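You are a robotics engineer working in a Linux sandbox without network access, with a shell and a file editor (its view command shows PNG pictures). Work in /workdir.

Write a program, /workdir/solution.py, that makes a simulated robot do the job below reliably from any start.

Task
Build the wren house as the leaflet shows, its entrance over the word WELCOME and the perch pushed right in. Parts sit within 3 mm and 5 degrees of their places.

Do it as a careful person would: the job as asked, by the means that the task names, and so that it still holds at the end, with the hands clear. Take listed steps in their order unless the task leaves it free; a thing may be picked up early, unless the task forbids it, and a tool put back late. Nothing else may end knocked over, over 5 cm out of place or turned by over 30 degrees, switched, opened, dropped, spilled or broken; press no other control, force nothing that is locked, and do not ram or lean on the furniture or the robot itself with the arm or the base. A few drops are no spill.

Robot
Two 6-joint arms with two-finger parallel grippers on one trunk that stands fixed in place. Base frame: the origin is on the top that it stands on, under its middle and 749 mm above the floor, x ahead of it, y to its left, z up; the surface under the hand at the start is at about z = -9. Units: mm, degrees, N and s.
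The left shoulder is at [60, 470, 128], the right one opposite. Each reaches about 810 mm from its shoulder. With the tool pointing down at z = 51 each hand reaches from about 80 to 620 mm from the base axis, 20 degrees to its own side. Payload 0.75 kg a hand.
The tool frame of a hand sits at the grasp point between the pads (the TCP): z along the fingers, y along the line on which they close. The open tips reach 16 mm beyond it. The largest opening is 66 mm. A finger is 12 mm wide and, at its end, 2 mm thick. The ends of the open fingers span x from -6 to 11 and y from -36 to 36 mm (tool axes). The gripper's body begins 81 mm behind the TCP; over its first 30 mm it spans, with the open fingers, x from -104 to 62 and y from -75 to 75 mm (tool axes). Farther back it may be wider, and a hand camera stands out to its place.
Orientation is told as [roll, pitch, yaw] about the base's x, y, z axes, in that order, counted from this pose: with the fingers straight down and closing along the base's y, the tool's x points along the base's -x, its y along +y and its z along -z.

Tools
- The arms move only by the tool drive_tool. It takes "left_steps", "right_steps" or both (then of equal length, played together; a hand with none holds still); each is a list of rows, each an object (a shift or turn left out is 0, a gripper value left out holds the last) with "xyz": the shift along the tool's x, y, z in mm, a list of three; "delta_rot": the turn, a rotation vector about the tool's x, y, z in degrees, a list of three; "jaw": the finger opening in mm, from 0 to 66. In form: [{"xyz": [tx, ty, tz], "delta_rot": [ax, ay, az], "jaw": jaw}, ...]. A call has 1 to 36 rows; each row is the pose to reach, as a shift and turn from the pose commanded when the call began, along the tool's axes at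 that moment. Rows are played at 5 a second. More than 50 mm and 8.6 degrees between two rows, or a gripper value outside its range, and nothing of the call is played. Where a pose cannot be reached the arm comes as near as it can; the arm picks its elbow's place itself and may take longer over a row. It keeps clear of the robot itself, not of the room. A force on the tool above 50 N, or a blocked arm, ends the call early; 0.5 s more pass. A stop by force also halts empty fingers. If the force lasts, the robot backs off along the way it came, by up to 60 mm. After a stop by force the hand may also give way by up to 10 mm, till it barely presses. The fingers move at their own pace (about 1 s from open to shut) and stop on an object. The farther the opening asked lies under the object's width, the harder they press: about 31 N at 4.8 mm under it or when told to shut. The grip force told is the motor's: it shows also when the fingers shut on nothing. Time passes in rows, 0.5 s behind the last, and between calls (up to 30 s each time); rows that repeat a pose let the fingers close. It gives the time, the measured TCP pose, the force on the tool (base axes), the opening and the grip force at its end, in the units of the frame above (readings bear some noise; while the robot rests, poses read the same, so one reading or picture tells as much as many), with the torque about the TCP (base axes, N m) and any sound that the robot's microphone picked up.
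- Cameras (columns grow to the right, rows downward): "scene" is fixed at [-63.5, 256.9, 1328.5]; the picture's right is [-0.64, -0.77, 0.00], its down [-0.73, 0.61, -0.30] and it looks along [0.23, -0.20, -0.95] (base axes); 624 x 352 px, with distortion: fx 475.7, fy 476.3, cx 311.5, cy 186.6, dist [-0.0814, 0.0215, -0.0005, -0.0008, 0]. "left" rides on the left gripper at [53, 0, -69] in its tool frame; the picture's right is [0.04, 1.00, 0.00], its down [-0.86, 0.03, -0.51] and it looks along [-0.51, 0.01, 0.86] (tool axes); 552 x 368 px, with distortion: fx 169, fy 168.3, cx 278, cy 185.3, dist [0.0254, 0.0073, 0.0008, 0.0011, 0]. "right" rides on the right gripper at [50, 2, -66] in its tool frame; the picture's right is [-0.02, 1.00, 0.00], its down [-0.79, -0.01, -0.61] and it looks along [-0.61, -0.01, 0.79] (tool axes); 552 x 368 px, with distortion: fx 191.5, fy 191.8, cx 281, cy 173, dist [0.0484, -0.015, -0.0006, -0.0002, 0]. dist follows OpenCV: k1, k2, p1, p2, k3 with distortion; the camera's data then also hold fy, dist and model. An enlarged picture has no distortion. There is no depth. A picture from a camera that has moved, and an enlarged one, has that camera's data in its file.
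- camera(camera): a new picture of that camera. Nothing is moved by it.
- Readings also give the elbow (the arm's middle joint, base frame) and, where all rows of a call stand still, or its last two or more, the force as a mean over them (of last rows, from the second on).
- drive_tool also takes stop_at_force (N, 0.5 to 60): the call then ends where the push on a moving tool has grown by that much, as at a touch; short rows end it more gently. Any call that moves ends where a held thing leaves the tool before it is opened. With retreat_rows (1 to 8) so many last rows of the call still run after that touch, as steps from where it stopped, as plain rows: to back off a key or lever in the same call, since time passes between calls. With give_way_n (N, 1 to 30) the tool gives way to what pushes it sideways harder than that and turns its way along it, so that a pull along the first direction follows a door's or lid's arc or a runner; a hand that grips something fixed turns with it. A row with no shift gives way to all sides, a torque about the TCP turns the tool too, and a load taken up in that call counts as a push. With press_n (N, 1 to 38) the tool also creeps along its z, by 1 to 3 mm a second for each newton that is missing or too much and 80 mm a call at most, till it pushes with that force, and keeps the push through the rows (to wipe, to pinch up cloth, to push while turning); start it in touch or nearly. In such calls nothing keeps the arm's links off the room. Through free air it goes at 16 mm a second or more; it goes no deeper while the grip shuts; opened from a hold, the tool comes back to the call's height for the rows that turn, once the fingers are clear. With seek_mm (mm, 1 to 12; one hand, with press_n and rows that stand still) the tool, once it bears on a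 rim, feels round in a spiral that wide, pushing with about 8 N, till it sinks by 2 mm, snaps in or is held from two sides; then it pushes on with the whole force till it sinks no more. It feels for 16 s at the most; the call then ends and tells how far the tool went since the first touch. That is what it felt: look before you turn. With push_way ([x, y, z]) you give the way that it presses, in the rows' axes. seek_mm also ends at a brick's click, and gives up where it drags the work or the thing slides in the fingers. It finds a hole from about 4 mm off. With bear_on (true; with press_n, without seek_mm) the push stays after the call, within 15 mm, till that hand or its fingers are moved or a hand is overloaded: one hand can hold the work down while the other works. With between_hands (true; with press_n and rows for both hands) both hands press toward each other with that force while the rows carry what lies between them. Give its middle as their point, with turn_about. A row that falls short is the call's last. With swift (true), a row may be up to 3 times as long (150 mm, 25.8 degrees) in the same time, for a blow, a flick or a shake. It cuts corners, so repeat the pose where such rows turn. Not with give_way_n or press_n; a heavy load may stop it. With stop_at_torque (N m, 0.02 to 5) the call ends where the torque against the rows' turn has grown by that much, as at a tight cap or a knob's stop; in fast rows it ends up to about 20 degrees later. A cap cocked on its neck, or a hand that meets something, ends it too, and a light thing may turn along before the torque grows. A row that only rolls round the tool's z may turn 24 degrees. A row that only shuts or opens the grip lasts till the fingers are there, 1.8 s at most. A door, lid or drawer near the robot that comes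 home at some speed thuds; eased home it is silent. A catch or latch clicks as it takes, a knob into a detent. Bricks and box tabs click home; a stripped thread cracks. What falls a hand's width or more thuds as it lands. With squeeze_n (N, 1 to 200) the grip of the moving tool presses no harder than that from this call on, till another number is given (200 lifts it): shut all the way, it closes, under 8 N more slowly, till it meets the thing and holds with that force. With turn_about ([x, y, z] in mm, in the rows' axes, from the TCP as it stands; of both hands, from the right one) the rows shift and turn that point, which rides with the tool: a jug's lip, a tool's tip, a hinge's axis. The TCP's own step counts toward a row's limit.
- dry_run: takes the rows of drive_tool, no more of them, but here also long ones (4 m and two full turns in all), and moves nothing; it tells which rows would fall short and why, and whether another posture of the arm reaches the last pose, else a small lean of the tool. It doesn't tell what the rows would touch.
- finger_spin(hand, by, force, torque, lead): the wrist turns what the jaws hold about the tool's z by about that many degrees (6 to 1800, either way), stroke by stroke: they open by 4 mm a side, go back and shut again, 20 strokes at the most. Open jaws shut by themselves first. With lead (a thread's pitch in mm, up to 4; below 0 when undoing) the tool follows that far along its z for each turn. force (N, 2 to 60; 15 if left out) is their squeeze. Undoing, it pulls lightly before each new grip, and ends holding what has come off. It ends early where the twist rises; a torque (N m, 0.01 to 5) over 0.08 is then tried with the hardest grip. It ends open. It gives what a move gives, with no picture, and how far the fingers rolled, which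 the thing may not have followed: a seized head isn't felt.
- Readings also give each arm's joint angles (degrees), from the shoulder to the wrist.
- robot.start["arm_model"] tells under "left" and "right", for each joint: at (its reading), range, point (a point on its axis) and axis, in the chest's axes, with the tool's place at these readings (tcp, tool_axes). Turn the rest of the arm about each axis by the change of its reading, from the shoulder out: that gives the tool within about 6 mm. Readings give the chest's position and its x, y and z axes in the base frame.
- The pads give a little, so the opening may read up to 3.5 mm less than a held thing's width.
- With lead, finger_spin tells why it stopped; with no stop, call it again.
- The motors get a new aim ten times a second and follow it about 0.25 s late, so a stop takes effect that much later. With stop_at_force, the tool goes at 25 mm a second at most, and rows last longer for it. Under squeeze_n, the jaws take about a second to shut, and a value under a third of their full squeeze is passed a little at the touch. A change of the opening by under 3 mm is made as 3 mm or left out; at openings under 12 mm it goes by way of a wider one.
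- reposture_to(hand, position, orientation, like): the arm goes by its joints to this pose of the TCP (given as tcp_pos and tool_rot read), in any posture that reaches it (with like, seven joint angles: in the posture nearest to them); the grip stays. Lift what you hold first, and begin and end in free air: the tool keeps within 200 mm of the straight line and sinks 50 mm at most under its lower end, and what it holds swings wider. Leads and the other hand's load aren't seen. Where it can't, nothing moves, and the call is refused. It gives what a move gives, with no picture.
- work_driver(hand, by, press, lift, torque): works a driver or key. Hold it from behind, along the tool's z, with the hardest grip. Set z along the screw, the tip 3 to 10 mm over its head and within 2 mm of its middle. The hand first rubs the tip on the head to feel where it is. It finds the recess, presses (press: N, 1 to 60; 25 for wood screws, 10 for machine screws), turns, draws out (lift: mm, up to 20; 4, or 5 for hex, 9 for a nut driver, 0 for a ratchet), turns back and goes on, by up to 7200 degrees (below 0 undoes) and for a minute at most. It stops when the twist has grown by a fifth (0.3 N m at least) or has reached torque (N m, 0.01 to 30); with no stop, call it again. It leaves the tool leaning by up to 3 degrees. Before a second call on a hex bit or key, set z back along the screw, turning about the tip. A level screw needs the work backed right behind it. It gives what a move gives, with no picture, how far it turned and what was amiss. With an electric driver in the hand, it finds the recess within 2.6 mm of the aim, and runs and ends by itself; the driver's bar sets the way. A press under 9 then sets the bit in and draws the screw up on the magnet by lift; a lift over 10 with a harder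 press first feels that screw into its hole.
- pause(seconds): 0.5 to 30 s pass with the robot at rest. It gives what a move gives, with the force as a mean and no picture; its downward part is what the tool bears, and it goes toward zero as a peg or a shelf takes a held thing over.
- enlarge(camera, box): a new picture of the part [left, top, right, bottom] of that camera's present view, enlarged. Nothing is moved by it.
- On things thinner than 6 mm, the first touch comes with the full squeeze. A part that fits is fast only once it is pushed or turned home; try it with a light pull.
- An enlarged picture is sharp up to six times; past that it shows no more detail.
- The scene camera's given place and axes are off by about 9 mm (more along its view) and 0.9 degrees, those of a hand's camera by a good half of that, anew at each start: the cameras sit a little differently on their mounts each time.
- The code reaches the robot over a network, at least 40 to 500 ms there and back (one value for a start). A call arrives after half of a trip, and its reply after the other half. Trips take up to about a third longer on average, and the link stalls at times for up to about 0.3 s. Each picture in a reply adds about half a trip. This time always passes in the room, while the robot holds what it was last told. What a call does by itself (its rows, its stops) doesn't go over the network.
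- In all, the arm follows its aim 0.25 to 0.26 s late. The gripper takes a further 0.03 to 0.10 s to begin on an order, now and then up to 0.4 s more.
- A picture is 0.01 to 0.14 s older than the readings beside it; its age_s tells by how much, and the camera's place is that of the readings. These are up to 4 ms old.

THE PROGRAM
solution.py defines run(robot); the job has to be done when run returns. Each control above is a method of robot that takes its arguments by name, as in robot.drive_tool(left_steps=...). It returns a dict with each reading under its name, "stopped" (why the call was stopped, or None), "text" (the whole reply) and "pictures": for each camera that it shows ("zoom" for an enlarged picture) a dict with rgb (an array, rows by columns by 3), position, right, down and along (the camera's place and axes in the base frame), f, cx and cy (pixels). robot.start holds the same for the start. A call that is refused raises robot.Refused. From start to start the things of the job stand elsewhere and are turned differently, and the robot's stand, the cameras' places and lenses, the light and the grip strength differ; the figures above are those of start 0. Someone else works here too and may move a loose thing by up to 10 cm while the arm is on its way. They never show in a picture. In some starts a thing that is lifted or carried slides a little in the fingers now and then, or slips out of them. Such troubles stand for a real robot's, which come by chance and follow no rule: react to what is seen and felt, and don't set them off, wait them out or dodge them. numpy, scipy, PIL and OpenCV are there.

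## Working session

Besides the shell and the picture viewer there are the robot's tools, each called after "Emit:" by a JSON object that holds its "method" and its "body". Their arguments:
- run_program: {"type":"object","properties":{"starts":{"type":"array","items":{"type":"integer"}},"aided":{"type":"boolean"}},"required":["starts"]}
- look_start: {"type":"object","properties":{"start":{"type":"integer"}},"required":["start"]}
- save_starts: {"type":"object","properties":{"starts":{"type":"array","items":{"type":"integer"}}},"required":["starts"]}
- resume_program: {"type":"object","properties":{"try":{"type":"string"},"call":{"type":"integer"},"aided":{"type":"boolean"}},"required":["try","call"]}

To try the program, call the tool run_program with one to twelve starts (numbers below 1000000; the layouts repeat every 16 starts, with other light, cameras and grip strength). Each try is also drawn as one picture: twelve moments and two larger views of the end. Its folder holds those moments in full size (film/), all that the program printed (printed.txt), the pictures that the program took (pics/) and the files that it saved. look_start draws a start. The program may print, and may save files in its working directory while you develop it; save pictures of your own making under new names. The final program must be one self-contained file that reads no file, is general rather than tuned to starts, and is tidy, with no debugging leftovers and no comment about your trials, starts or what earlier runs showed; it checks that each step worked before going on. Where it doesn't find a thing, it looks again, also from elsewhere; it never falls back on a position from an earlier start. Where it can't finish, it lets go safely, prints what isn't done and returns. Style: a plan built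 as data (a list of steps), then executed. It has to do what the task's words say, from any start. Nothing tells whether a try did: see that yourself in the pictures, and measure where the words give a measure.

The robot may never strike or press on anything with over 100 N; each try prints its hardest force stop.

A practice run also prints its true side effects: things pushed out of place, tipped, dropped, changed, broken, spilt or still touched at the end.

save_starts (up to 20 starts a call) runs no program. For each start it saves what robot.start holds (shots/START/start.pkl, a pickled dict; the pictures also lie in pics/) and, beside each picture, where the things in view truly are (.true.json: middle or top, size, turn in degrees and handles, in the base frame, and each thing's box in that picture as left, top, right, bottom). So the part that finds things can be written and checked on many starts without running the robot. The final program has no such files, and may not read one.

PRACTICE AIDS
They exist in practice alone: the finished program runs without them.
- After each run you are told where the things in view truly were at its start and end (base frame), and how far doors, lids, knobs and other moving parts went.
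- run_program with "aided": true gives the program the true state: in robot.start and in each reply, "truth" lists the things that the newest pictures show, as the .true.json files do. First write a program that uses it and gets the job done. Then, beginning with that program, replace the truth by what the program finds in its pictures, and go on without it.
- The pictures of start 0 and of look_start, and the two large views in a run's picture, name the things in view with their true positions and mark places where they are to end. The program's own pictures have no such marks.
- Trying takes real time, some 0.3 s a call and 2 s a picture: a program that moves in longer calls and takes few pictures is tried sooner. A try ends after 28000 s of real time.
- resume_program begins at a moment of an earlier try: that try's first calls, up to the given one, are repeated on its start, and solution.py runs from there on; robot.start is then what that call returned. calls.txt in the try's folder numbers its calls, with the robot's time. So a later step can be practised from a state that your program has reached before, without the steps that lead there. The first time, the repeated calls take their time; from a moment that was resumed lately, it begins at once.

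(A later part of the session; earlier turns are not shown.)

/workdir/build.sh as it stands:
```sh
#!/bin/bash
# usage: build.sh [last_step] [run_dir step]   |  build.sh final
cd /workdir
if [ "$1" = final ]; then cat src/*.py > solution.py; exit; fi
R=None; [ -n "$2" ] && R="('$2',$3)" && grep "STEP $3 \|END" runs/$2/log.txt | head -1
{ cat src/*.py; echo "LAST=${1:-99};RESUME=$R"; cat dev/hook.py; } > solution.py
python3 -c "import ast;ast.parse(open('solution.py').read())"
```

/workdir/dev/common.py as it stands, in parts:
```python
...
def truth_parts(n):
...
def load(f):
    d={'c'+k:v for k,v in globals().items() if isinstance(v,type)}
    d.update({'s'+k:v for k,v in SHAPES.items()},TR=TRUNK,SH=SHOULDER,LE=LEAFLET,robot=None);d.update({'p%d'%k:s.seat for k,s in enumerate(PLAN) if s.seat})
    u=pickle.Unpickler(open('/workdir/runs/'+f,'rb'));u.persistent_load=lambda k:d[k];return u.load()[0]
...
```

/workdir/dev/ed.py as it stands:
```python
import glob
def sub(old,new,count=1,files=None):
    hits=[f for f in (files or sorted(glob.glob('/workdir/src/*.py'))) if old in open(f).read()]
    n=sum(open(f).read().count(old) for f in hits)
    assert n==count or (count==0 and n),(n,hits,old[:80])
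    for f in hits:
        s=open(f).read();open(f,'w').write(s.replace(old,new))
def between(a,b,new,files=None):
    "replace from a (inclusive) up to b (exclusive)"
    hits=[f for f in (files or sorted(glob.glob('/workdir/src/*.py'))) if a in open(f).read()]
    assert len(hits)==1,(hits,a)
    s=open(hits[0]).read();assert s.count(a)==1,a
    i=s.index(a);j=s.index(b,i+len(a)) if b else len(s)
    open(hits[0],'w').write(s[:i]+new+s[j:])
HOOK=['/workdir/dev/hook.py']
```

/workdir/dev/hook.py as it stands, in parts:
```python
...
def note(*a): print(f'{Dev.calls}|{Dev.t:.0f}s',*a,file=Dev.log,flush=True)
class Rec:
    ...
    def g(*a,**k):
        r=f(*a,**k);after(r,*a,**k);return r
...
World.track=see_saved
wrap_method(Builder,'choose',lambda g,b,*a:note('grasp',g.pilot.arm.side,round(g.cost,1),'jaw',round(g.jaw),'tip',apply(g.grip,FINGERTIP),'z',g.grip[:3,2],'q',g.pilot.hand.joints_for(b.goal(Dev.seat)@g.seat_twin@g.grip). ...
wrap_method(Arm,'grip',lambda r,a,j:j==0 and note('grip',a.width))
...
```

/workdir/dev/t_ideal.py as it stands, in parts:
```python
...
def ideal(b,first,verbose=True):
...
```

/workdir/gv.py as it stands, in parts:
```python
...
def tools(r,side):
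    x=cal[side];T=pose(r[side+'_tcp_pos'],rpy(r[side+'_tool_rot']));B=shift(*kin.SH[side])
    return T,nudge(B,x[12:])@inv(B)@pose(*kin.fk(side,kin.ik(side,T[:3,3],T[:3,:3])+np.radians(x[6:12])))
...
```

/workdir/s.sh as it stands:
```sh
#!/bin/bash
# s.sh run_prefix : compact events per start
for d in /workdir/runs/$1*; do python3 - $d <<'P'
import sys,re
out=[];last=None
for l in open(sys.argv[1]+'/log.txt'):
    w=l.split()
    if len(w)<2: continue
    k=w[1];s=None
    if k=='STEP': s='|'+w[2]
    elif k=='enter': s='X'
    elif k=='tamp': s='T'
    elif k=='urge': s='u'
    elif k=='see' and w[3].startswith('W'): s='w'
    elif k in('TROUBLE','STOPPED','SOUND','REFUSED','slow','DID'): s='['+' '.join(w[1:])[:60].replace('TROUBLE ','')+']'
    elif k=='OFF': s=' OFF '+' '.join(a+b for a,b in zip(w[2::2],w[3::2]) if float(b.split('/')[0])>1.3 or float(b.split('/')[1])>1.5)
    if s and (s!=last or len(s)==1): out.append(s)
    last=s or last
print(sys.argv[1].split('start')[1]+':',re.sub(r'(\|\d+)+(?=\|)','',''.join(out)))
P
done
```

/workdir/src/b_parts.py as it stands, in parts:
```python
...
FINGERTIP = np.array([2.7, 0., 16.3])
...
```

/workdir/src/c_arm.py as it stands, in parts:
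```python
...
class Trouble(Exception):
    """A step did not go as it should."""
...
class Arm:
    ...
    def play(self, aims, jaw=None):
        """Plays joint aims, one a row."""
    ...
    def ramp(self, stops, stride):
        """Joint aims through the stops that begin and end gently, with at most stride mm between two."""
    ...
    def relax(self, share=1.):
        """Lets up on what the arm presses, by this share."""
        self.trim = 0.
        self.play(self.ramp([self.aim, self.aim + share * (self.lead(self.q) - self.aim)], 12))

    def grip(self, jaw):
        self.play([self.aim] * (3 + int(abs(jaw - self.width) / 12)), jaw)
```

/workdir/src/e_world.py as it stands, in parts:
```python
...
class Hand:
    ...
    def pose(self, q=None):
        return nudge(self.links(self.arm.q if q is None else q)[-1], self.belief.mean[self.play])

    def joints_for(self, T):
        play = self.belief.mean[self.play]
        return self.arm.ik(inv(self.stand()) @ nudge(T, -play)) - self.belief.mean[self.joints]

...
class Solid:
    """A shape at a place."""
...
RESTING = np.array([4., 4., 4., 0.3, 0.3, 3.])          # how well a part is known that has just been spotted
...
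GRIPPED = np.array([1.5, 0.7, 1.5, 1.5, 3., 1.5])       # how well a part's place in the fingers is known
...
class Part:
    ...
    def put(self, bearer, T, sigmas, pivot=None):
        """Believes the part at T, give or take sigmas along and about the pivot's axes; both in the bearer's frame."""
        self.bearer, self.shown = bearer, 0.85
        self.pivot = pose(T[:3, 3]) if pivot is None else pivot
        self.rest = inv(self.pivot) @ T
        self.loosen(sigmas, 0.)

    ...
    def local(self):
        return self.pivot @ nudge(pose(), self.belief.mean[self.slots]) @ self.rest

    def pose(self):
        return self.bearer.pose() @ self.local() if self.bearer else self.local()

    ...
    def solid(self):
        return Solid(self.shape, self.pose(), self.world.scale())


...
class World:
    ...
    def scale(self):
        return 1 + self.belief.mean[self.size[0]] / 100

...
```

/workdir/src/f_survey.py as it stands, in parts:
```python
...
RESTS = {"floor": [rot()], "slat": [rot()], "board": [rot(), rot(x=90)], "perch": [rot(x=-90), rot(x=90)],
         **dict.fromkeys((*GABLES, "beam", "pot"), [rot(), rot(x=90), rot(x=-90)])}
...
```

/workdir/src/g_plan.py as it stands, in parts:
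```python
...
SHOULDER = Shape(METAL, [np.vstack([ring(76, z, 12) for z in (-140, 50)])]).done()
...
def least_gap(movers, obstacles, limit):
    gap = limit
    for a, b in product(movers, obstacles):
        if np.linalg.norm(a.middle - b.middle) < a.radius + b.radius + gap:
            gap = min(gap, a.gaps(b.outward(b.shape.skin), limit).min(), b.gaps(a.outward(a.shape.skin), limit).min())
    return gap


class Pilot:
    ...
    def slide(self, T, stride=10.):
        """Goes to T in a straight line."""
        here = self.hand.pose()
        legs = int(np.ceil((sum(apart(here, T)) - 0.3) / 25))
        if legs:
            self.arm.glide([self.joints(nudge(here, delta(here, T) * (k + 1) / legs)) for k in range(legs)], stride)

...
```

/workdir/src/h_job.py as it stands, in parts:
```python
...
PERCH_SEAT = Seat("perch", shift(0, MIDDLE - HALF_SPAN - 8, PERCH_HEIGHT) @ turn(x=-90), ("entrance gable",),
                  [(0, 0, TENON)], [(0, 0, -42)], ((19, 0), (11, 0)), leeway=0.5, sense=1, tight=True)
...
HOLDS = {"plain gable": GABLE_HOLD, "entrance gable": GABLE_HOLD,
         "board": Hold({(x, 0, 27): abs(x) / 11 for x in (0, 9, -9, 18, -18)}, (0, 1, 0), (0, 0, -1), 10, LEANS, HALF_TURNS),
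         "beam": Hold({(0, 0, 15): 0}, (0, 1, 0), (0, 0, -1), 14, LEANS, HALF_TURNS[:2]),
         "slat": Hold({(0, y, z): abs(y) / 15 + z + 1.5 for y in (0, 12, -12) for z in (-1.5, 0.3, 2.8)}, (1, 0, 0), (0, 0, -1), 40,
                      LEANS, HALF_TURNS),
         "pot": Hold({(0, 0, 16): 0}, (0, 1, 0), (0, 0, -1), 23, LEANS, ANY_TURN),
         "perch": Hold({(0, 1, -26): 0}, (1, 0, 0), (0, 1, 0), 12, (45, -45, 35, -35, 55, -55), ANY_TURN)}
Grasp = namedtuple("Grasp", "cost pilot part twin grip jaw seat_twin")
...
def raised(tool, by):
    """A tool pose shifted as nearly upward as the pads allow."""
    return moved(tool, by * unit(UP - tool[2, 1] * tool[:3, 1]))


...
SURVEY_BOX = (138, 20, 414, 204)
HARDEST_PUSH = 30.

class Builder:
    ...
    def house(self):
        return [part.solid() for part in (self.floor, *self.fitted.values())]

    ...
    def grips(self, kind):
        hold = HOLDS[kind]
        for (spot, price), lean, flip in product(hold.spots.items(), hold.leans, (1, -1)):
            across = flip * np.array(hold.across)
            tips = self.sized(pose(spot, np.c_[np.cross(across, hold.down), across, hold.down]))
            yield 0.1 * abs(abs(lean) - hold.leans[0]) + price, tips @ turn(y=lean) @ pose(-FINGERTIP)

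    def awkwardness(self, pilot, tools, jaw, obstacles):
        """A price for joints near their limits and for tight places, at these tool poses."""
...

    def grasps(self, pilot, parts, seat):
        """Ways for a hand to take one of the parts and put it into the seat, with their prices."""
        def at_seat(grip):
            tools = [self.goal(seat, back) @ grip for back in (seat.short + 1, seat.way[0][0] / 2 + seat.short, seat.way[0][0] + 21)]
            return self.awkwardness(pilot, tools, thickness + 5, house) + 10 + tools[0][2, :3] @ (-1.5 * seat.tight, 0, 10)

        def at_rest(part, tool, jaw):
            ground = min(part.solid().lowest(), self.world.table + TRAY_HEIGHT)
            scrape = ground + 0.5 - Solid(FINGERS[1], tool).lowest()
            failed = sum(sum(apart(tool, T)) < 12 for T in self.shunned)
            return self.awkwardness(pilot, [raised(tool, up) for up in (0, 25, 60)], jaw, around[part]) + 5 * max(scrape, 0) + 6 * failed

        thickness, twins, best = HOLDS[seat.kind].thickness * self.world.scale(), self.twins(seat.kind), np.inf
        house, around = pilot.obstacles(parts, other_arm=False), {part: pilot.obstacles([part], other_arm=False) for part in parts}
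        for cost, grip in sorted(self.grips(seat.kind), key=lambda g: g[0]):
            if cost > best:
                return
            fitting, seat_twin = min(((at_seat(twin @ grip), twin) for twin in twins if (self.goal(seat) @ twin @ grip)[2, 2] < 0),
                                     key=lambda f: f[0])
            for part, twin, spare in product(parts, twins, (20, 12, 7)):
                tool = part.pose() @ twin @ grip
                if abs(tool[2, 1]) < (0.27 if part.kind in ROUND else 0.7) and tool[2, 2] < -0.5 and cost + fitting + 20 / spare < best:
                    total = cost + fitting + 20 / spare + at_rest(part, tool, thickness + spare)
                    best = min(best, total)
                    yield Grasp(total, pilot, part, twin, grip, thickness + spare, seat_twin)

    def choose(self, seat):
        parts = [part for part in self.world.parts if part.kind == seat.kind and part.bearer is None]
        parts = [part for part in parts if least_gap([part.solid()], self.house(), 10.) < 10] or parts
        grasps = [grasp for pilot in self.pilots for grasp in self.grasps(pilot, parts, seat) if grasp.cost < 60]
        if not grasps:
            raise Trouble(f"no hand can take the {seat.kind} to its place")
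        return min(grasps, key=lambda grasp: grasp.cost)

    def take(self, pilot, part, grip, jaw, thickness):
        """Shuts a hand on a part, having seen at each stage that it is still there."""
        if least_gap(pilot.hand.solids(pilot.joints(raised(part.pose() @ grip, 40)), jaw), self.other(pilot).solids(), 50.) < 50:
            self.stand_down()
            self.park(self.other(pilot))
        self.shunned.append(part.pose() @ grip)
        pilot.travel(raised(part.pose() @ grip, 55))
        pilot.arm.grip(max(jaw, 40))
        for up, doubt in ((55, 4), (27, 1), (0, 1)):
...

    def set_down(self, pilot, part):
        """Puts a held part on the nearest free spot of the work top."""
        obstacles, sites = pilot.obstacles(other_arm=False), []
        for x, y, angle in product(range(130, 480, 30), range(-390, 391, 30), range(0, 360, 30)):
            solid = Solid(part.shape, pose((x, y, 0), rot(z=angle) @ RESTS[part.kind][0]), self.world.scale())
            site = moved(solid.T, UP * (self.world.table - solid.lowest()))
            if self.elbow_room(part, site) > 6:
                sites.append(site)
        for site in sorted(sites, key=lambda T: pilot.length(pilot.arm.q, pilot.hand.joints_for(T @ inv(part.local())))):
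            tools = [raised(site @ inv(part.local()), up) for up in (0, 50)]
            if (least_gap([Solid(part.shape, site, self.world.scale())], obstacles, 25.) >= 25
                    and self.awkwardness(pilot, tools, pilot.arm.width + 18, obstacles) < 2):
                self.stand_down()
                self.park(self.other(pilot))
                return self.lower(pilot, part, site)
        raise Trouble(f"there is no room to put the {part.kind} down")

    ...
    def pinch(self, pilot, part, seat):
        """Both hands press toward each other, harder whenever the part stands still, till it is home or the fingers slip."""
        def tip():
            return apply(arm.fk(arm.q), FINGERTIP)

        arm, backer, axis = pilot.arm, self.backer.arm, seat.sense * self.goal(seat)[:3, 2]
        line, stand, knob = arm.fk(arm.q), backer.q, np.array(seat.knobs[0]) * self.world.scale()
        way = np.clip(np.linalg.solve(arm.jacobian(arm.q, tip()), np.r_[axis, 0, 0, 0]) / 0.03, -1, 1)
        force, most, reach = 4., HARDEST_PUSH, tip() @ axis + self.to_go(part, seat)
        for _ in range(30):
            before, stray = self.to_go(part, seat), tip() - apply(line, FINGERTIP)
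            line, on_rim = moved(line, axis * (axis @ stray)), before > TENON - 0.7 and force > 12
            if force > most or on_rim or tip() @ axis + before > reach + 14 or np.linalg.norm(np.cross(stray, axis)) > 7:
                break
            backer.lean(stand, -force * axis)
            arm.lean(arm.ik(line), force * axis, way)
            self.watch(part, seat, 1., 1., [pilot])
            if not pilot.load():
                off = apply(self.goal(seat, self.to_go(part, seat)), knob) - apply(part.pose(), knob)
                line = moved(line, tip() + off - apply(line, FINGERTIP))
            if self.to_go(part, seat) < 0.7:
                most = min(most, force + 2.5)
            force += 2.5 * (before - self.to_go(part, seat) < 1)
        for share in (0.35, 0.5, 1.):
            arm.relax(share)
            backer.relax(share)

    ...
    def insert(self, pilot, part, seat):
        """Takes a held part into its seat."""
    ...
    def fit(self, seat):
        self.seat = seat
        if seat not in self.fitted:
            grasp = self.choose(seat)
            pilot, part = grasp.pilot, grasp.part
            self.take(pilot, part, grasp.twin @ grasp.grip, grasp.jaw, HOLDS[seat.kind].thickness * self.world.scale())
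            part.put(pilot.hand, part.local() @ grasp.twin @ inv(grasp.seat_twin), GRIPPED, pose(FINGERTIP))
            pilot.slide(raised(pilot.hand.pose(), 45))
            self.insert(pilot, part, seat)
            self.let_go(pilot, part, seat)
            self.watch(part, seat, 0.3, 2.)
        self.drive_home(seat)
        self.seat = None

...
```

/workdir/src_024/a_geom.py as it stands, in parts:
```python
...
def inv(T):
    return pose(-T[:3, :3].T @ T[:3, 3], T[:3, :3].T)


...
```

```bash
cd /workdir/dev && cat > t_perch.py <<'E'
from common import *
b=load('024_start8/state14.pkl');b.shunned=[];w=b.world;w.fixtures+=[Solid(SHOULDER,pose(h.arm.shoulder)) for h in w.hands]
p=[p for p in w.parts if p.kind=='perch'][0];z=p.pose()[2,3];seat=PERCH_SEAT
for n in range(16):
    T=[T for k,T in truth_parts(n)[0] if k=='perch']
    if not T: print(n,'none');continue
    T=T[0];T[2,3]=z;p.put(None,T,RESTING)
    G=[g for pl in b.pilots for g in b.grasps(pl,[p],seat)];g=min(G,key=lambda g:g.cost);tool=p.pose()@g.twin@g.grip
    print(n,T[:2,3].round(),T[:2,2].round(1),round(g.cost,1),g.pilot.hand.joints_for(tool).round())
E
python3 t_perch.py
```

```text
0 [ 208. -362.] [-1.  -0.2] 4.3 [ 27.  14. 124.   5.  76.  11.]
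1 [ 264. -330.] [-1.  -0.2] 4.3 [ 26.  23. 110.   7.  82.  14.]
2 [ 304. -398.] [-1.  -0.1] 4.3 [ 13.  25. 106.   2.  84.   8.]
3 [ 260. -328.] [-1. -0.] 4.3 [ 23.  21. 112.  10.  80.  18.]
4 [ 250. -337.] [ 1.  -0.1] 7.3 [ 74. -12. 158. -58.  43. 128.]
5 [ 246. -399.] [-1.   0.1] 4.3 [ 11.  16. 121.   6.  77.  13.]
6 [ 287. -329.] [ 1.  -0.1] 6.3 [ 63. -10. 157. -67.  35. -56.]
7 [ 299. -390.] [1.  0.1] 125.6 [  15.   16.  120.    4.   79. -169.]
8 [ 312. -351.] [-1.   0.1] 4.3 [ 15.  26. 104.  10.  84.  19.]
9 [ 195. -342.] [ 1.  -0.2] 7.5 [ 94. -10. 157. -45.  53. -38.]
10 [ 175. -295.] [-1.  0.] 4.3 [ 34.  13. 127.  18.  72.  26.]
11 [ 246. -328.] [-1.   0.2] 4.3 [ 20.  18. 118.  14.  76.  23.]
12 [ 200. -357.] [-1.   0.1] 4.3 [ 19.  11. 129.  12.  73.  19.]
13 [ 261. -355.] [-1.   0.1] 4.3 [ 16.  19. 116.  11.  78.  19.]
14 [ 224. -353.] [-1.  -0.3] 4.3 [ 28.  17. 120.   4.  78.  11.]
15 [ 211. -362.] [-1.   0.1] 4.3 [ 18.  12. 127.  11.  74.  18.]
```

```bash
cd /workdir && cat > /tmp/e.py <<'E'
import sys;sys.path.insert(0,'/workdir/dev')
from ed import *
sub('''    def grasps(self, pilot, parts, seat):
        """Ways for a hand to take one of the parts and put it into the seat, with their prices."""
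        def at_seat(grip):
''','''    def grasps(self, pilot, parts, seat, direct):
        """Ways for a hand to take one of the parts (if direct, also into the seat), with their prices."""
        def at_seat(grip):
            if not direct:
                return 1 + (RESTS[seat.kind][0] @ grip[:3, 2])[2]
''')
sub('+ at_rest(part, tool, thickness + spare)','+ min(at_rest(part, tool, thickness + spare), HOPELESS)')
between('    def choose(self','    def take(','''    def choose(self, seat, direct=True):
        parts = [part for part in self.world.parts if part.kind == seat.kind and part.bearer is None]
        parts = [part for part in parts if least_gap([part.solid()], self.house(), 10.) < 10] or parts
        grasps = [grasp for pilot in self.pilots for grasp in self.grasps(pilot, parts, seat, direct)]
        if not grasps:
            raise Trouble(f"no hand can take the {seat.kind} as it lies")
        return min(grasps, key=lambda grasp: grasp.cost)

    def pick(self, grasp):
        pilot, part = grasp.pilot, grasp.part
        if grasp.cost >= HOPELESS:
            raise Trouble(f"no hand can get at the {part.kind}")
        self.take(pilot, part, grasp.twin @ grasp.grip, grasp.jaw, HOLDS[part.kind].thickness * self.world.scale())
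        part.put(pilot.hand, part.local() @ grasp.twin @ inv(grasp.seat_twin), GRIPPED, pose(FINGERTIP))
        pilot.slide(raised(pilot.hand.pose(), 45))
        return pilot, part

''')
between('''            pilot, part = grasp.pilot, grasp.part
            self.take(''','            self.insert(pilot','''            interim = self.choose(seat, False) if grasp.cost > 18 else grasp
            if interim.cost < grasp.cost - 13:
                self.set_down(*self.pick(interim), [grasp.seat_twin @ grasp.grip])
                grasp = self.choose(seat)
            pilot, part = self.pick(grasp)
''')
sub('''    def set_down(self, pilot, part):
        """Puts a held part on the nearest free spot of the work top."""''','''    def set_down(self, pilot, part, grips=()):
        """Puts a held part on the nearest free spot of the work top at which it can be taken with the grips."""''')
sub('tools = [raised(site @ inv(part.local()), up) for up in (0, 50)]','tools = [raised(site @ grip, up) for grip in (inv(part.local()), *grips) for up in (0, 50)]')
sub('(45, -45, 35, -35, 55, -55)','(45, -45, 35, -35, 55, -55, 15, -15)')
sub('HARDEST_PUSH = 30.','HARDEST_PUSH, HOPELESS = 30., 60.')
sub("lambda g,b,*a:note('grasp'","lambda g,b,*a,**k:note('grasp'",files=HOOK)
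E
python3 /tmp/e.py; cd dev; cat > t_perch.py <<'E'
from t_ideal import *
for n in (7,9):
    b=load('024_start8/state14.pkl');w=b.world;w.fixtures+=[Solid(SHOULDER,pose(h.arm.shoulder)) for h in w.hands]
    p=[p for p in w.parts if p.kind=='perch'][0];z=p.pose()[2,3]
    T=[T for k,T in truth_parts(n)[0] if k=='perch'][0];T[2,3]=z;p.put(None,T,RESTING)
    lo=b.lower;b.lower=lambda pl,p,s:(print(s[:3,3],s[:3,2]),lo(pl,p,s));t=time.time()
    ideal(b,14);print(time.time()-t)
E
python3 t_perch.py; cd ..; ./build.sh
```

```text
Traceback (most recent call last):
  File "/workdir/dev/t_perch.py", line 7, in <module>
    ideal(b,14);print(time.time()-t)
    ~~~~~^^^^^^
  File "/workdir/dev/t_ideal.py", line 35, in ideal
    try: getattr(b,step.action)(step.seat)
         ~~~~~~~~~~~~~~~~~~~~~~^^^^^^^^^^^
  File "/workdir/src/h_job.py", line 590, in fit
    self.insert(pilot, part, seat)
    ~~~~~~~~~~~^^^^^^^^^^^^^^^^^^^
  File "/workdir/src/h_job.py", line 517, in insert
    if self.enter(pilot, part, seat, offset):
       ~~~~~~~~~~^^^^^^^^^^^^^^^^^^^^^^^^^^^
  File "/workdir/src/h_job.py", line 463, in enter
    self.pinch(pilot, part, seat)
    ~~~~~~~~~~^^^^^^^^^^^^^^^^^^^
  File "/workdir/src/h_job.py", line 485, in pinch
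    backer.lean(stand, -force * axis)
    ~~~~~~~~~~~^^^^^^^^^^^^^^^^^^^^^^
  File "/workdir/src/c_arm.py", line 124, in lean
    self.trim = self.trim + 0.35 * (q - self.q)
                ^^^^^^^^^
AttributeError: 'Arm' object has no attribute 'trim'
```

```bash
cd /workdir && cat > /tmp/e.py <<'E'
import sys;sys.path.insert(0,'/workdir/dev')
from ed import *
sub('''        self.trim = 0.
        self.play(self.ramp([self.aim, self.aim + share''','''        self.play(self.ramp([self.aim, self.aim + share''')
sub('''        for _ in range(30):
            before, stray''','''        arm.trim = backer.trim = 0.
        for _ in range(30):
            before, stray''')
E
python3 /tmp/e.py; cd dev; python3 t_perch.py; cd ..; ./build.sh
```

```text
r7 poke:l1z[-0.  -0.8 -0.6] calls 104
5.63054633140564
r8 poke:l1z[-0.  -0.8 -0.6] calls 107
7.92279052734375
```

```bash
cd /workdir && cat > /tmp/e.py <<'E'
import sys;sys.path.insert(0,'/workdir/dev')
from ed import *
sub('''            return self.awkwardness(pilot, tools, thickness + 5, house) + 10 + tools[0][2, :3] @ (-1.5 * seat.tight, 0, 10)
''','''            camera_up, _, rise = tools[0][2, :3]
            stance = 10 + 10 * rise + seat.tight * (25 * (rise < -0.9) - 1.5 * camera_up)
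            return self.awkwardness(pilot, tools, thickness + 5, house) + stance
''')
E
python3 /tmp/e.py; cd dev; python3 t_perch.py; cd ..; ./build.sh; (while sleep 20; do free -m | awk 'NR==2{print $3}'; done > /tmp/mem.txt 2>&1 & echo $! > /tmp/mem.pid)
```

```text
r9 poke:l1z[-0.  -0.8 -0.6] calls 104
5.221271991729736
r8 poke:l1z[-0.  -0.8 -0.6] calls 107
7.691379547119141
```

Emit:
{"method": "run_program", "body": {"starts": [7,10,12,13,14,15,18,20]}}

```text
start 7: the program ran to its end; ended at 1142 s after 950 calls; force stops 0; side effects: none; picture: runs/029_start7/film.png
truly, at the start (base frame, mm): wren house floor middle [401.0, -49.0, 11.0], turned -88.0 degrees; entrance gable middle [490.0, 229.0, 68.0], turned 88.0 degrees; plain gable middle [420.0, 232.0, 68.0], turned -92.0 degrees; side board middle [347.0, 303.0, 24.0], turned 88.0 degrees; side board middle [342.0, 166.0, 24.0], turned 88.0 degrees; side board middle [282.0, 306.0, 24.0], turned -92.0 degrees; side board middle [278.0, 168.0, 24.0], turned -92.0 degrees; roof slat middle [431.0, -213.0, 14.0], turned 88.0 degrees; roof slat middle [429.0, -276.0, 14.0], turned 87.0 degrees; roof slat middle [427.0, -338.0, 14.0], turned 88.0 degrees; roof slat middle [426.0, -401.0, 14.0], turned 88.0 degrees; ridge beam middle [255.0, -268.0, 24.0], turned 88.0 degrees; chimney pot middle [308.0, -279.0, 21.0], turned 164.0 degrees; perch middle [284.0, -391.0, 8.0], turned -87.0 degrees; roof rack middle [370.0, -305.0, 1.0], turned -92.0 degrees; wall rack middle [382.0, 233.0, 4.0], turned -92.0 degrees
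truly, at the end (base frame, mm): wren house floor middle [255.0, -10.0, 11.0], turned 0.0 degrees; entrance gable middle [256.0, -54.0, 79.0], turned 0.0 degrees; plain gable middle [256.0, 66.0, 79.0], turned 180.0 degrees; side board middle [197.0, 6.0, 34.0], turned -90.0 degrees; side board middle [197.0, 6.0, 78.0], turned 90.0 degrees; side board middle [314.0, 5.0, 34.0], turned -90.0 degrees; roof slat middle [188.0, 6.0, 110.0], turned 0.0 degrees; roof slat middle [224.0, 6.0, 135.0], turned 180.0 degrees; roof slat middle [287.0, 6.0, 135.0], turned 180.0 degrees; roof slat middle [323.0, 5.0, 110.0], turned 0.0 degrees; ridge beam middle [256.0, 6.0, 151.0], turned 90.0 degrees; chimney pot middle [256.0, 6.0, 180.0], turned -136.0 degrees; perch middle [255.0, -77.0, 56.0], turned -1.0 degrees; roof rack middle [370.0, -305.0, 1.0], turned -91.0 degrees; wall rack middle [382.0, 233.0, 4.0], turned -92.0 degrees

start 10: the program ran to its end; ended at 1132 s after 904 calls; force stops 0; side effects: none; picture: runs/029_start10/film.png
truly, at the start (base frame, mm): wren house floor middle [350.0, 12.0, 16.0], turned -88.0 degrees; entrance gable middle [391.0, 300.0, 69.0], turned 83.0 degrees; plain gable middle [455.0, 292.0, 69.0], turned -97.0 degrees; side board middle [395.0, 189.0, 28.0], turned -16.0 degrees; side board middle [314.0, 245.0, 28.0], turned 83.0 degrees; side board middle [269.0, 379.0, 28.0], turned -97.0 degrees; side board middle [254.0, 252.0, 28.0], turned -97.0 degrees; roof slat middle [386.0, -136.0, 21.0], turned 77.0 degrees; roof slat middle [365.0, -207.0, 21.0], turned 92.0 degrees; roof slat middle [368.0, -270.0, 21.0], turned 97.0 degrees; roof slat middle [321.0, -334.0, 21.0], turned 88.0 degrees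; ridge beam middle [201.0, -182.0, 29.0], turned 83.0 degrees; chimney pot middle [228.0, -256.0, 26.0], turned 118.0 degrees; perch middle [188.0, -295.0, 14.0], turned 89.0 degrees; roof rack middle [298.0, -233.0, 8.0], turned -97.0 degrees; wall rack middle [356.0, 304.0, 10.0], turned -97.0 degrees
truly, at the end (base frame, mm): wren house floor middle [255.0, 42.0, 16.0], turned 0.0 degrees; entrance gable middle [255.0, 2.0, 79.0], turned 0.0 degrees; plain gable middle [256.0, 113.0, 79.0], turned 180.0 degrees; side board middle [309.0, 57.0, 38.0], turned -90.0 degrees; side board middle [201.0, 58.0, 38.0], turned -90.0 degrees; side board middle [202.0, 58.0, 78.0], turned 90.0 degrees; roof slat middle [318.0, 57.0, 107.0], turned 180.0 degrees; roof slat middle [193.0, 58.0, 107.0], turned 180.0 degrees; roof slat middle [227.0, 58.0, 131.0], turned 180.0 degrees; roof slat middle [285.0, 57.0, 131.0], turned 180.0 degrees; ridge beam middle [256.0, 57.0, 146.0], turned 90.0 degrees; chimney pot middle [256.0, 58.0, 173.0], turned 101.0 degrees; perch middle [255.0, -20.0, 57.0], turned 0.0 degrees; wall rack middle [357.0, 304.0, 10.0], turned -97.0 degrees; roof rack middle [297.0, -240.0, 8.0], turned -98.0 degrees

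start 12: the program ran to its end; ended at 1071 s after 942 calls; force stops 0; side effects: none; picture: runs/029_start12/film.png
truly, at the start (base frame, mm): wren house floor middle [367.0, -42.0, 12.0], turned -98.0 degrees; entrance gable middle [392.0, 258.0, 63.0], turned 84.0 degrees; plain gable middle [454.0, 251.0, 63.0], turned -96.0 degrees; side board middle [332.0, 327.0, 24.0], turned 84.0 degrees; side board middle [319.0, 204.0, 24.0], turned 84.0 degrees; side board middle [275.0, 333.0, 24.0], turned -96.0 degrees; side board middle [261.0, 210.0, 24.0], turned -96.0 degrees; roof slat middle [383.0, -166.0, 18.0], turned 73.0 degrees; roof slat middle [381.0, -243.0, 18.0], turned 85.0 degrees; roof slat middle [360.0, -314.0, 18.0], turned 84.0 degrees; roof slat middle [350.0, -389.0, 18.0], turned 89.0 degrees; ridge beam middle [209.0, -230.0, 25.0], turned 78.0 degrees; chimney pot middle [252.0, -188.0, 22.0], turned 125.0 degrees; perch middle [213.0, -358.0, 11.0], turned 84.0 degrees; roof rack middle [305.0, -276.0, 5.0], turned -96.0 degrees; wall rack middle [359.0, 262.0, 6.0], turned -96.0 degrees
truly, at the end (base frame, mm): wren house floor middle [254.0, 12.0, 12.0], turned 1.0 degrees; entrance gable middle [255.0, -27.0, 73.0], turned 1.0 degrees; plain gable middle [253.0, 80.0, 73.0], turned -179.0 degrees; side board middle [306.0, 27.0, 33.0], turned -89.0 degrees; side board middle [202.0, 26.0, 33.0], turned -89.0 degrees; side board middle [306.0, 27.0, 72.0], turned -89.0 degrees; side board middle [202.0, 26.0, 72.0], turned 91.0 degrees; roof slat middle [282.0, 27.0, 123.0], turned -179.0 degrees; roof slat middle [194.0, 26.0, 100.0], turned -179.0 degrees; roof slat middle [314.0, 27.0, 100.0],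 turned 1.0 degrees; roof slat middle [226.0, 26.0, 123.0], turned -179.0 degrees; ridge beam middle [254.0, 27.0, 137.0], turned 91.0 degrees; chimney pot middle [254.0, 27.0, 163.0], turned -175.0 degrees; perch middle [255.0, -48.0, 52.0], turned 1.0 degrees; roof rack middle [305.0, -276.0, 5.0], turned -96.0 degrees; wall rack middle [359.0, 262.0, 6.0], turned -96.0 degrees

start 13: the program ran to its end; ended at 1265 s after 1063 calls; force stops 0; side effects: none; picture: runs/029_start13/film.png
truly, at the start (base frame, mm): wren house floor middle [369.0, 15.0, 15.0], turned -93.0 degrees; entrance gable middle [401.0, 307.0, 71.0], turned 91.0 degrees; plain gable middle [468.0, 308.0, 71.0], turned -89.0 degrees; side board middle [327.0, 372.0, 28.0], turned 91.0 degrees; side board middle [329.0, 239.0, 28.0], turned 92.0 degrees; side board middle [265.0, 371.0, 28.0], turned -89.0 degrees; side board middle [267.0, 238.0, 28.0], turned -89.0 degrees; roof slat middle [433.0, -111.0, 18.0], turned -69.0 degrees; roof slat middle [428.0, -193.0, 18.0], turned 90.0 degrees; roof slat middle [444.0, -267.0, 18.0], turned -90.0 degrees; roof slat middle [459.0, -339.0, 18.0], turned 79.0 degrees; ridge beam middle [264.0, -193.0, 28.0], turned 92.0 degrees; chimney pot middle [312.0, -190.0, 25.0], turned -31.0 degrees; perch middle [275.0, -357.0, 12.0], turned 83.0 degrees; roof rack middle [379.0, -233.0, 6.0], turned -89.0 degrees; wall rack middle [364.0, 307.0, 9.0], turned -89.0 degrees
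truly, at the end (base frame, mm): wren house floor middle [250.0, 26.0, 15.0], turned 0.0 degrees; entrance gable middle [251.0, -16.0, 81.0], turned 0.0 degrees; plain gable middle [250.0, 100.0, 81.0], turned -180.0 degrees; side board middle [306.0, 42.0, 38.0], turned 90.0 degrees; side board middle [194.0, 42.0, 38.0], turned 90.0 degrees; side board middle [194.0, 42.0, 80.0], turned 90.0 degrees; roof slat middle [185.0, 41.0, 111.0], turned 0.0 degrees; roof slat middle [220.0, 42.0, 135.0], turned -180.0 degrees; roof slat middle [281.0, 42.0, 135.0], turned 0.0 degrees; roof slat middle [316.0, 42.0, 111.0], turned 0.0 degrees; ridge beam middle [250.0, 42.0, 150.0], turned 90.0 degrees; chimney pot middle [250.0, 42.0, 178.0], turned 27.0 degrees; perch middle [251.0, -38.0, 59.0], turned 0.0 degrees; wall rack middle [364.0, 307.0, 9.0], turned -89.0 degrees; roof rack middle [383.0, -234.0, 6.0], turned -90.0 degrees

start 14: the program ran to its end; ended at 557 s after 438 calls; force stops 0; side effects: none; picture: runs/029_start14/film.png
truly, at the start (base frame, mm): wren house floor middle [383.0, -23.0, 8.0], turned 85.0 degrees; entrance gable middle [397.0, 283.0, 65.0], turned 86.0 degrees; plain gable middle [467.0, 278.0, 65.0], turned -94.0 degrees; side board middle [327.0, 355.0, 21.0], turned 86.0 degrees; side board middle [319.0, 219.0, 21.0], turned 86.0 degrees; side board middle [263.0, 359.0, 21.0], turned -94.0 degrees; side board middle [255.0, 223.0, 21.0], turned -94.0 degrees; roof slat middle [388.0, -160.0, 13.0], turned 89.0 degrees; roof slat middle [393.0, -229.0, 13.0], turned 86.0 degrees; roof slat middle [389.0, -288.0, 13.0], turned 85.0 degrees; roof slat middle [398.0, -351.0, 13.0], turned 84.0 degrees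; ridge beam middle [217.0, -218.0, 22.0], turned 86.0 degrees; chimney pot middle [257.0, -149.0, 19.0], turned -84.0 degrees; perch middle [238.0, -349.0, 6.0], turned 106.0 degrees; wall rack middle [360.0, 285.0, 2.0], turned -94.0 degrees; roof rack middle [332.0, -254.0, -1.0], turned -94.0 degrees
truly, at the end (base frame, mm): wren house floor middle [253.0, -1.0, 8.0], turned 0.0 degrees; entrance gable middle [253.0, -44.0, 76.0], turned 1.0 degrees; plain gable middle [252.0, 75.0, 76.0], turned -180.0 degrees; side board middle [327.0, 355.0, 21.0], turned 86.0 degrees; side board middle [195.0, 15.0, 32.0], turned -90.0 degrees; side board middle [310.0, 16.0, 32.0], turned -90.0 degrees; side board middle [195.0, 15.0, 75.0], turned 90.0 degrees; roof slat middle [388.0, -160.0, 13.0], turned 89.0 degrees; roof slat middle [393.0, -229.0, 13.0], turned 86.0 degrees; roof slat middle [389.0, -288.0, 13.0], turned 85.0 degrees; roof slat middle [398.0, -351.0, 13.0], turned 84.0 degrees; ridge beam middle [217.0, -218.0, 22.0], turned 86.0 degrees; chimney pot middle [257.0, -149.0, 19.0], turned -84.0 degrees; perch middle [238.0, -349.0, 6.0], turned 106.0 degrees; wall rack middle [360.0, 285.0, 2.0], turned -94.0 degrees; roof rack middle [332.0, -254.0, -1.0], turned -94.0 degrees
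FAILED step 7 no hand can get at the board

start 15: the program ran to its end; ended at 1215 s after 875 calls; force stops 0; side effects: none; picture: runs/029_start15/film.png
truly, at the start (base frame, mm): wren house floor middle [342.0, -51.0, 11.0], turned -92.0 degrees; entrance gable middle [395.0, 250.0, 64.0], turned 85.0 degrees; plain gable middle [459.0, 245.0, 64.0], turned -95.0 degrees; side board middle [331.0, 320.0, 23.0], turned 85.0 degrees; side board middle [424.0, 196.0, 23.0], turned 89.0 degrees; side board middle [272.0, 325.0, 23.0], turned -95.0 degrees; side board middle [261.0, 199.0, 23.0], turned -95.0 degrees; roof slat middle [379.0, -188.0, 15.0], turned 80.0 degrees; roof slat middle [378.0, -252.0, 15.0], turned -96.0 degrees; roof slat middle [389.0, -315.0, 15.0], turned 78.0 degrees; roof slat middle [358.0, -402.0, 15.0], turned 73.0 degrees; ridge beam middle [215.0, -239.0, 24.0], turned 83.0 degrees; chimney pot middle [264.0, -210.0, 21.0], turned -174.0 degrees; perch middle [224.0, -363.0, 9.0], turned 85.0 degrees; wall rack middle [360.0, 253.0, 5.0], turned -95.0 degrees; roof rack middle [317.0, -285.0, 3.0], turned -95.0 degrees
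truly, at the end (base frame, mm): wren house floor middle [252.0, 9.0, 11.0], turned 1.0 degrees; entrance gable middle [252.0, -31.0, 74.0], turned 1.0 degrees; plain gable middle [251.0, 79.0, 74.0], turned -179.0 degrees; side board middle [198.0, 23.0, 33.0], turned 91.0 degrees; side board middle [198.0, 23.0, 73.0], turned -89.0 degrees; side board middle [305.0, 25.0, 33.0], turned -89.0 degrees; roof slat middle [281.0, 24.0, 126.0], turned -179.0 degrees; roof slat middle [190.0, 23.0, 102.0], turned -179.0 degrees; roof slat middle [223.0, 24.0, 126.0], turned -179.0 degrees; roof slat middle [314.0, 25.0, 102.0], turned 1.0 degrees; ridge beam middle [252.0, 24.0, 140.0], turned 91.0 degrees; chimney pot middle [252.0, 24.0, 167.0], turned -113.0 degrees; perch middle [252.0, -53.0, 53.0], turned 0.0 degrees; roof rack middle [317.0, -285.0, 3.0], turned -95.0 degrees; wall rack middle [359.0, 253.0, 5.0], turned -95.0 degrees

start 18: the program ran to its end; ended at 1466 s after 1079 calls; force stops 0; side effects: none; picture: runs/029_start18/film.png
truly, at the start (base frame, mm): wren house floor middle [369.0, -56.0, 8.0], turned -84.0 degrees; entrance gable middle [349.0, 233.0, 63.0], turned 97.0 degrees; plain gable middle [414.0, 241.0, 63.0], turned -83.0 degrees; side board middle [271.0, 289.0, 20.0], turned 97.0 degrees; side board middle [286.0, 160.0, 20.0], turned 97.0 degrees; side board middle [210.0, 282.0, 20.0], turned -83.0 degrees; side board middle [225.0, 153.0, 20.0], turned -83.0 degrees; roof slat middle [428.0, -175.0, 13.0], turned 88.0 degrees; roof slat middle [436.0, -256.0, 13.0], turned -85.0 degrees; roof slat middle [459.0, -321.0, 13.0], turned 101.0 degrees; roof slat middle [467.0, -383.0, 13.0],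 turned 98.0 degrees; ridge beam middle [274.0, -282.0, 22.0], turned 96.0 degrees; chimney pot middle [334.0, -294.0, 19.0], turned -141.0 degrees; perch middle [318.0, -397.0, 7.0], turned 95.0 degrees; wall rack middle [313.0, 229.0, 2.0], turned -83.0 degrees; roof rack middle [381.0, -297.0, 0.0], turned -80.0 degrees
truly, at the end (base frame, mm): wren house floor middle [264.0, -21.0, 8.0], turned 0.0 degrees; entrance gable middle [264.0, -62.0, 73.0], turned 0.0 degrees; plain gable middle [264.0, 51.0, 73.0], turned -180.0 degrees; side board middle [209.0, -6.0, 71.0], turned -90.0 degrees; side board middle [209.0, -6.0, 31.0], turned -90.0 degrees; side board middle [319.0, -5.0, 31.0], turned -90.0 degrees; roof slat middle [200.0, -6.0, 101.0], turned -180.0 degrees; roof slat middle [328.0, -5.0, 101.0], turned 0.0 degrees; roof slat middle [234.0, -6.0, 125.0], turned -180.0 degrees; roof slat middle [294.0, -5.0, 125.0], turned 0.0 degrees; ridge beam middle [264.0, -6.0, 140.0], turned 90.0 degrees; chimney pot middle [263.0, -6.0, 168.0], turned 70.0 degrees; perch middle [265.0, -84.0, 51.0], turned 1.0 degrees; roof rack middle [381.0, -297.0, 0.0], turned -80.0 degrees; wall rack middle [312.0, 229.0, 2.0], turned -83.0 degrees

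start 20: the program ran to its end; ended at 1414 s after 1056 calls; force stops 0; side effects: none; picture: runs/029_start20/film.png
truly, at the start (base frame, mm): wren house floor middle [405.0, 14.0, 7.0], turned -97.0 degrees; entrance gable middle [428.0, 275.0, 57.0], turned 83.0 degrees; plain gable middle [488.0, 268.0, 57.0], turned -97.0 degrees; side board middle [370.0, 343.0, 18.0], turned 83.0 degrees; side board middle [391.0, 270.0, 18.0], turned 93.0 degrees; side board middle [314.0, 349.0, 18.0], turned -97.0 degrees; side board middle [300.0, 230.0, 18.0], turned -97.0 degrees; roof slat middle [390.0, -182.0, 11.0], turned 85.0 degrees; roof slat middle [397.0, -238.0, 11.0], turned 83.0 degrees; roof slat middle [390.0, -297.0, 11.0], turned 83.0 degrees; roof slat middle [366.0, -364.0, 11.0], turned 75.0 degrees; ridge beam middle [228.0, -222.0, 19.0], turned 86.0 degrees; chimney pot middle [268.0, -261.0, 16.0], turned -17.0 degrees; perch middle [237.0, -335.0, 5.0], turned -97.0 degrees; roof rack middle [333.0, -260.0, -1.0], turned -97.0 degrees; wall rack middle [396.0, 279.0, 1.0], turned -97.0 degrees
truly, at the end (base frame, mm): wren house floor middle [255.0, 11.0, 7.0], turned -3.0 degrees; entrance gable middle [252.0, -27.0, 66.0], turned -3.0 degrees; plain gable middle [257.0, 77.0, 66.0], turned 177.0 degrees; side board middle [306.0, 23.0, 65.0], turned 87.0 degrees; side board middle [306.0, 23.0, 28.0], turned 87.0 degrees; side board middle [205.0, 27.0, 65.0], turned 87.0 degrees; side board middle [205.0, 27.0, 28.0], turned 87.0 degrees; roof slat middle [282.0, 24.0, 115.0], turned 177.0 degrees; roof slat middle [228.0, 26.0, 115.0], turned -3.0 degrees; roof slat middle [196.0, 28.0, 93.0], turned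 177.0 degrees; roof slat middle [314.0, 22.0, 93.0], turned -3.0 degrees; ridge beam middle [255.0, 25.0, 129.0], turned -93.0 degrees; chimney pot middle [255.0, 25.0, 154.0], turned -154.0 degrees; perch middle [251.0, -47.0, 46.0], turned -3.0 degrees; wall rack middle [395.0, 279.0, 1.0], turned -97.0 degrees; roof rack middle [334.0, -256.0, -1.0], turned -96.0 degrees
```

```bash
cd /workdir; sort -n /tmp/mem.txt | tail -1; ./s.sh 029 | cut -c1-700
```

```text
2618
10: |6u|7w|8uXX|12w|15 OFF 
12: |4ww|7Xw|8uXXw|14wXw|15 OFF 
13: |1w|8XXX|15 OFF 
14: |4w|5w|7[no hand can get at the board]
15: |7w|8uX|14wXw|15 OFF boa1.9/0.4 boa1.5/1.5
18: |1w|3X|4uT|5X|8uX|13u|14w|15 OFF 
20: |4wX|5X|8X|14[REFUSED reposture_to it found no way there; nothing moved][the right arm fell short]wXwwTwTwTw|15 OFF sla1.4/0.4
7: |2w|3w|4w|5wTw|6w|7www|8XX|10Xw|14wwT|15 OFF boa1.1/2.9
```

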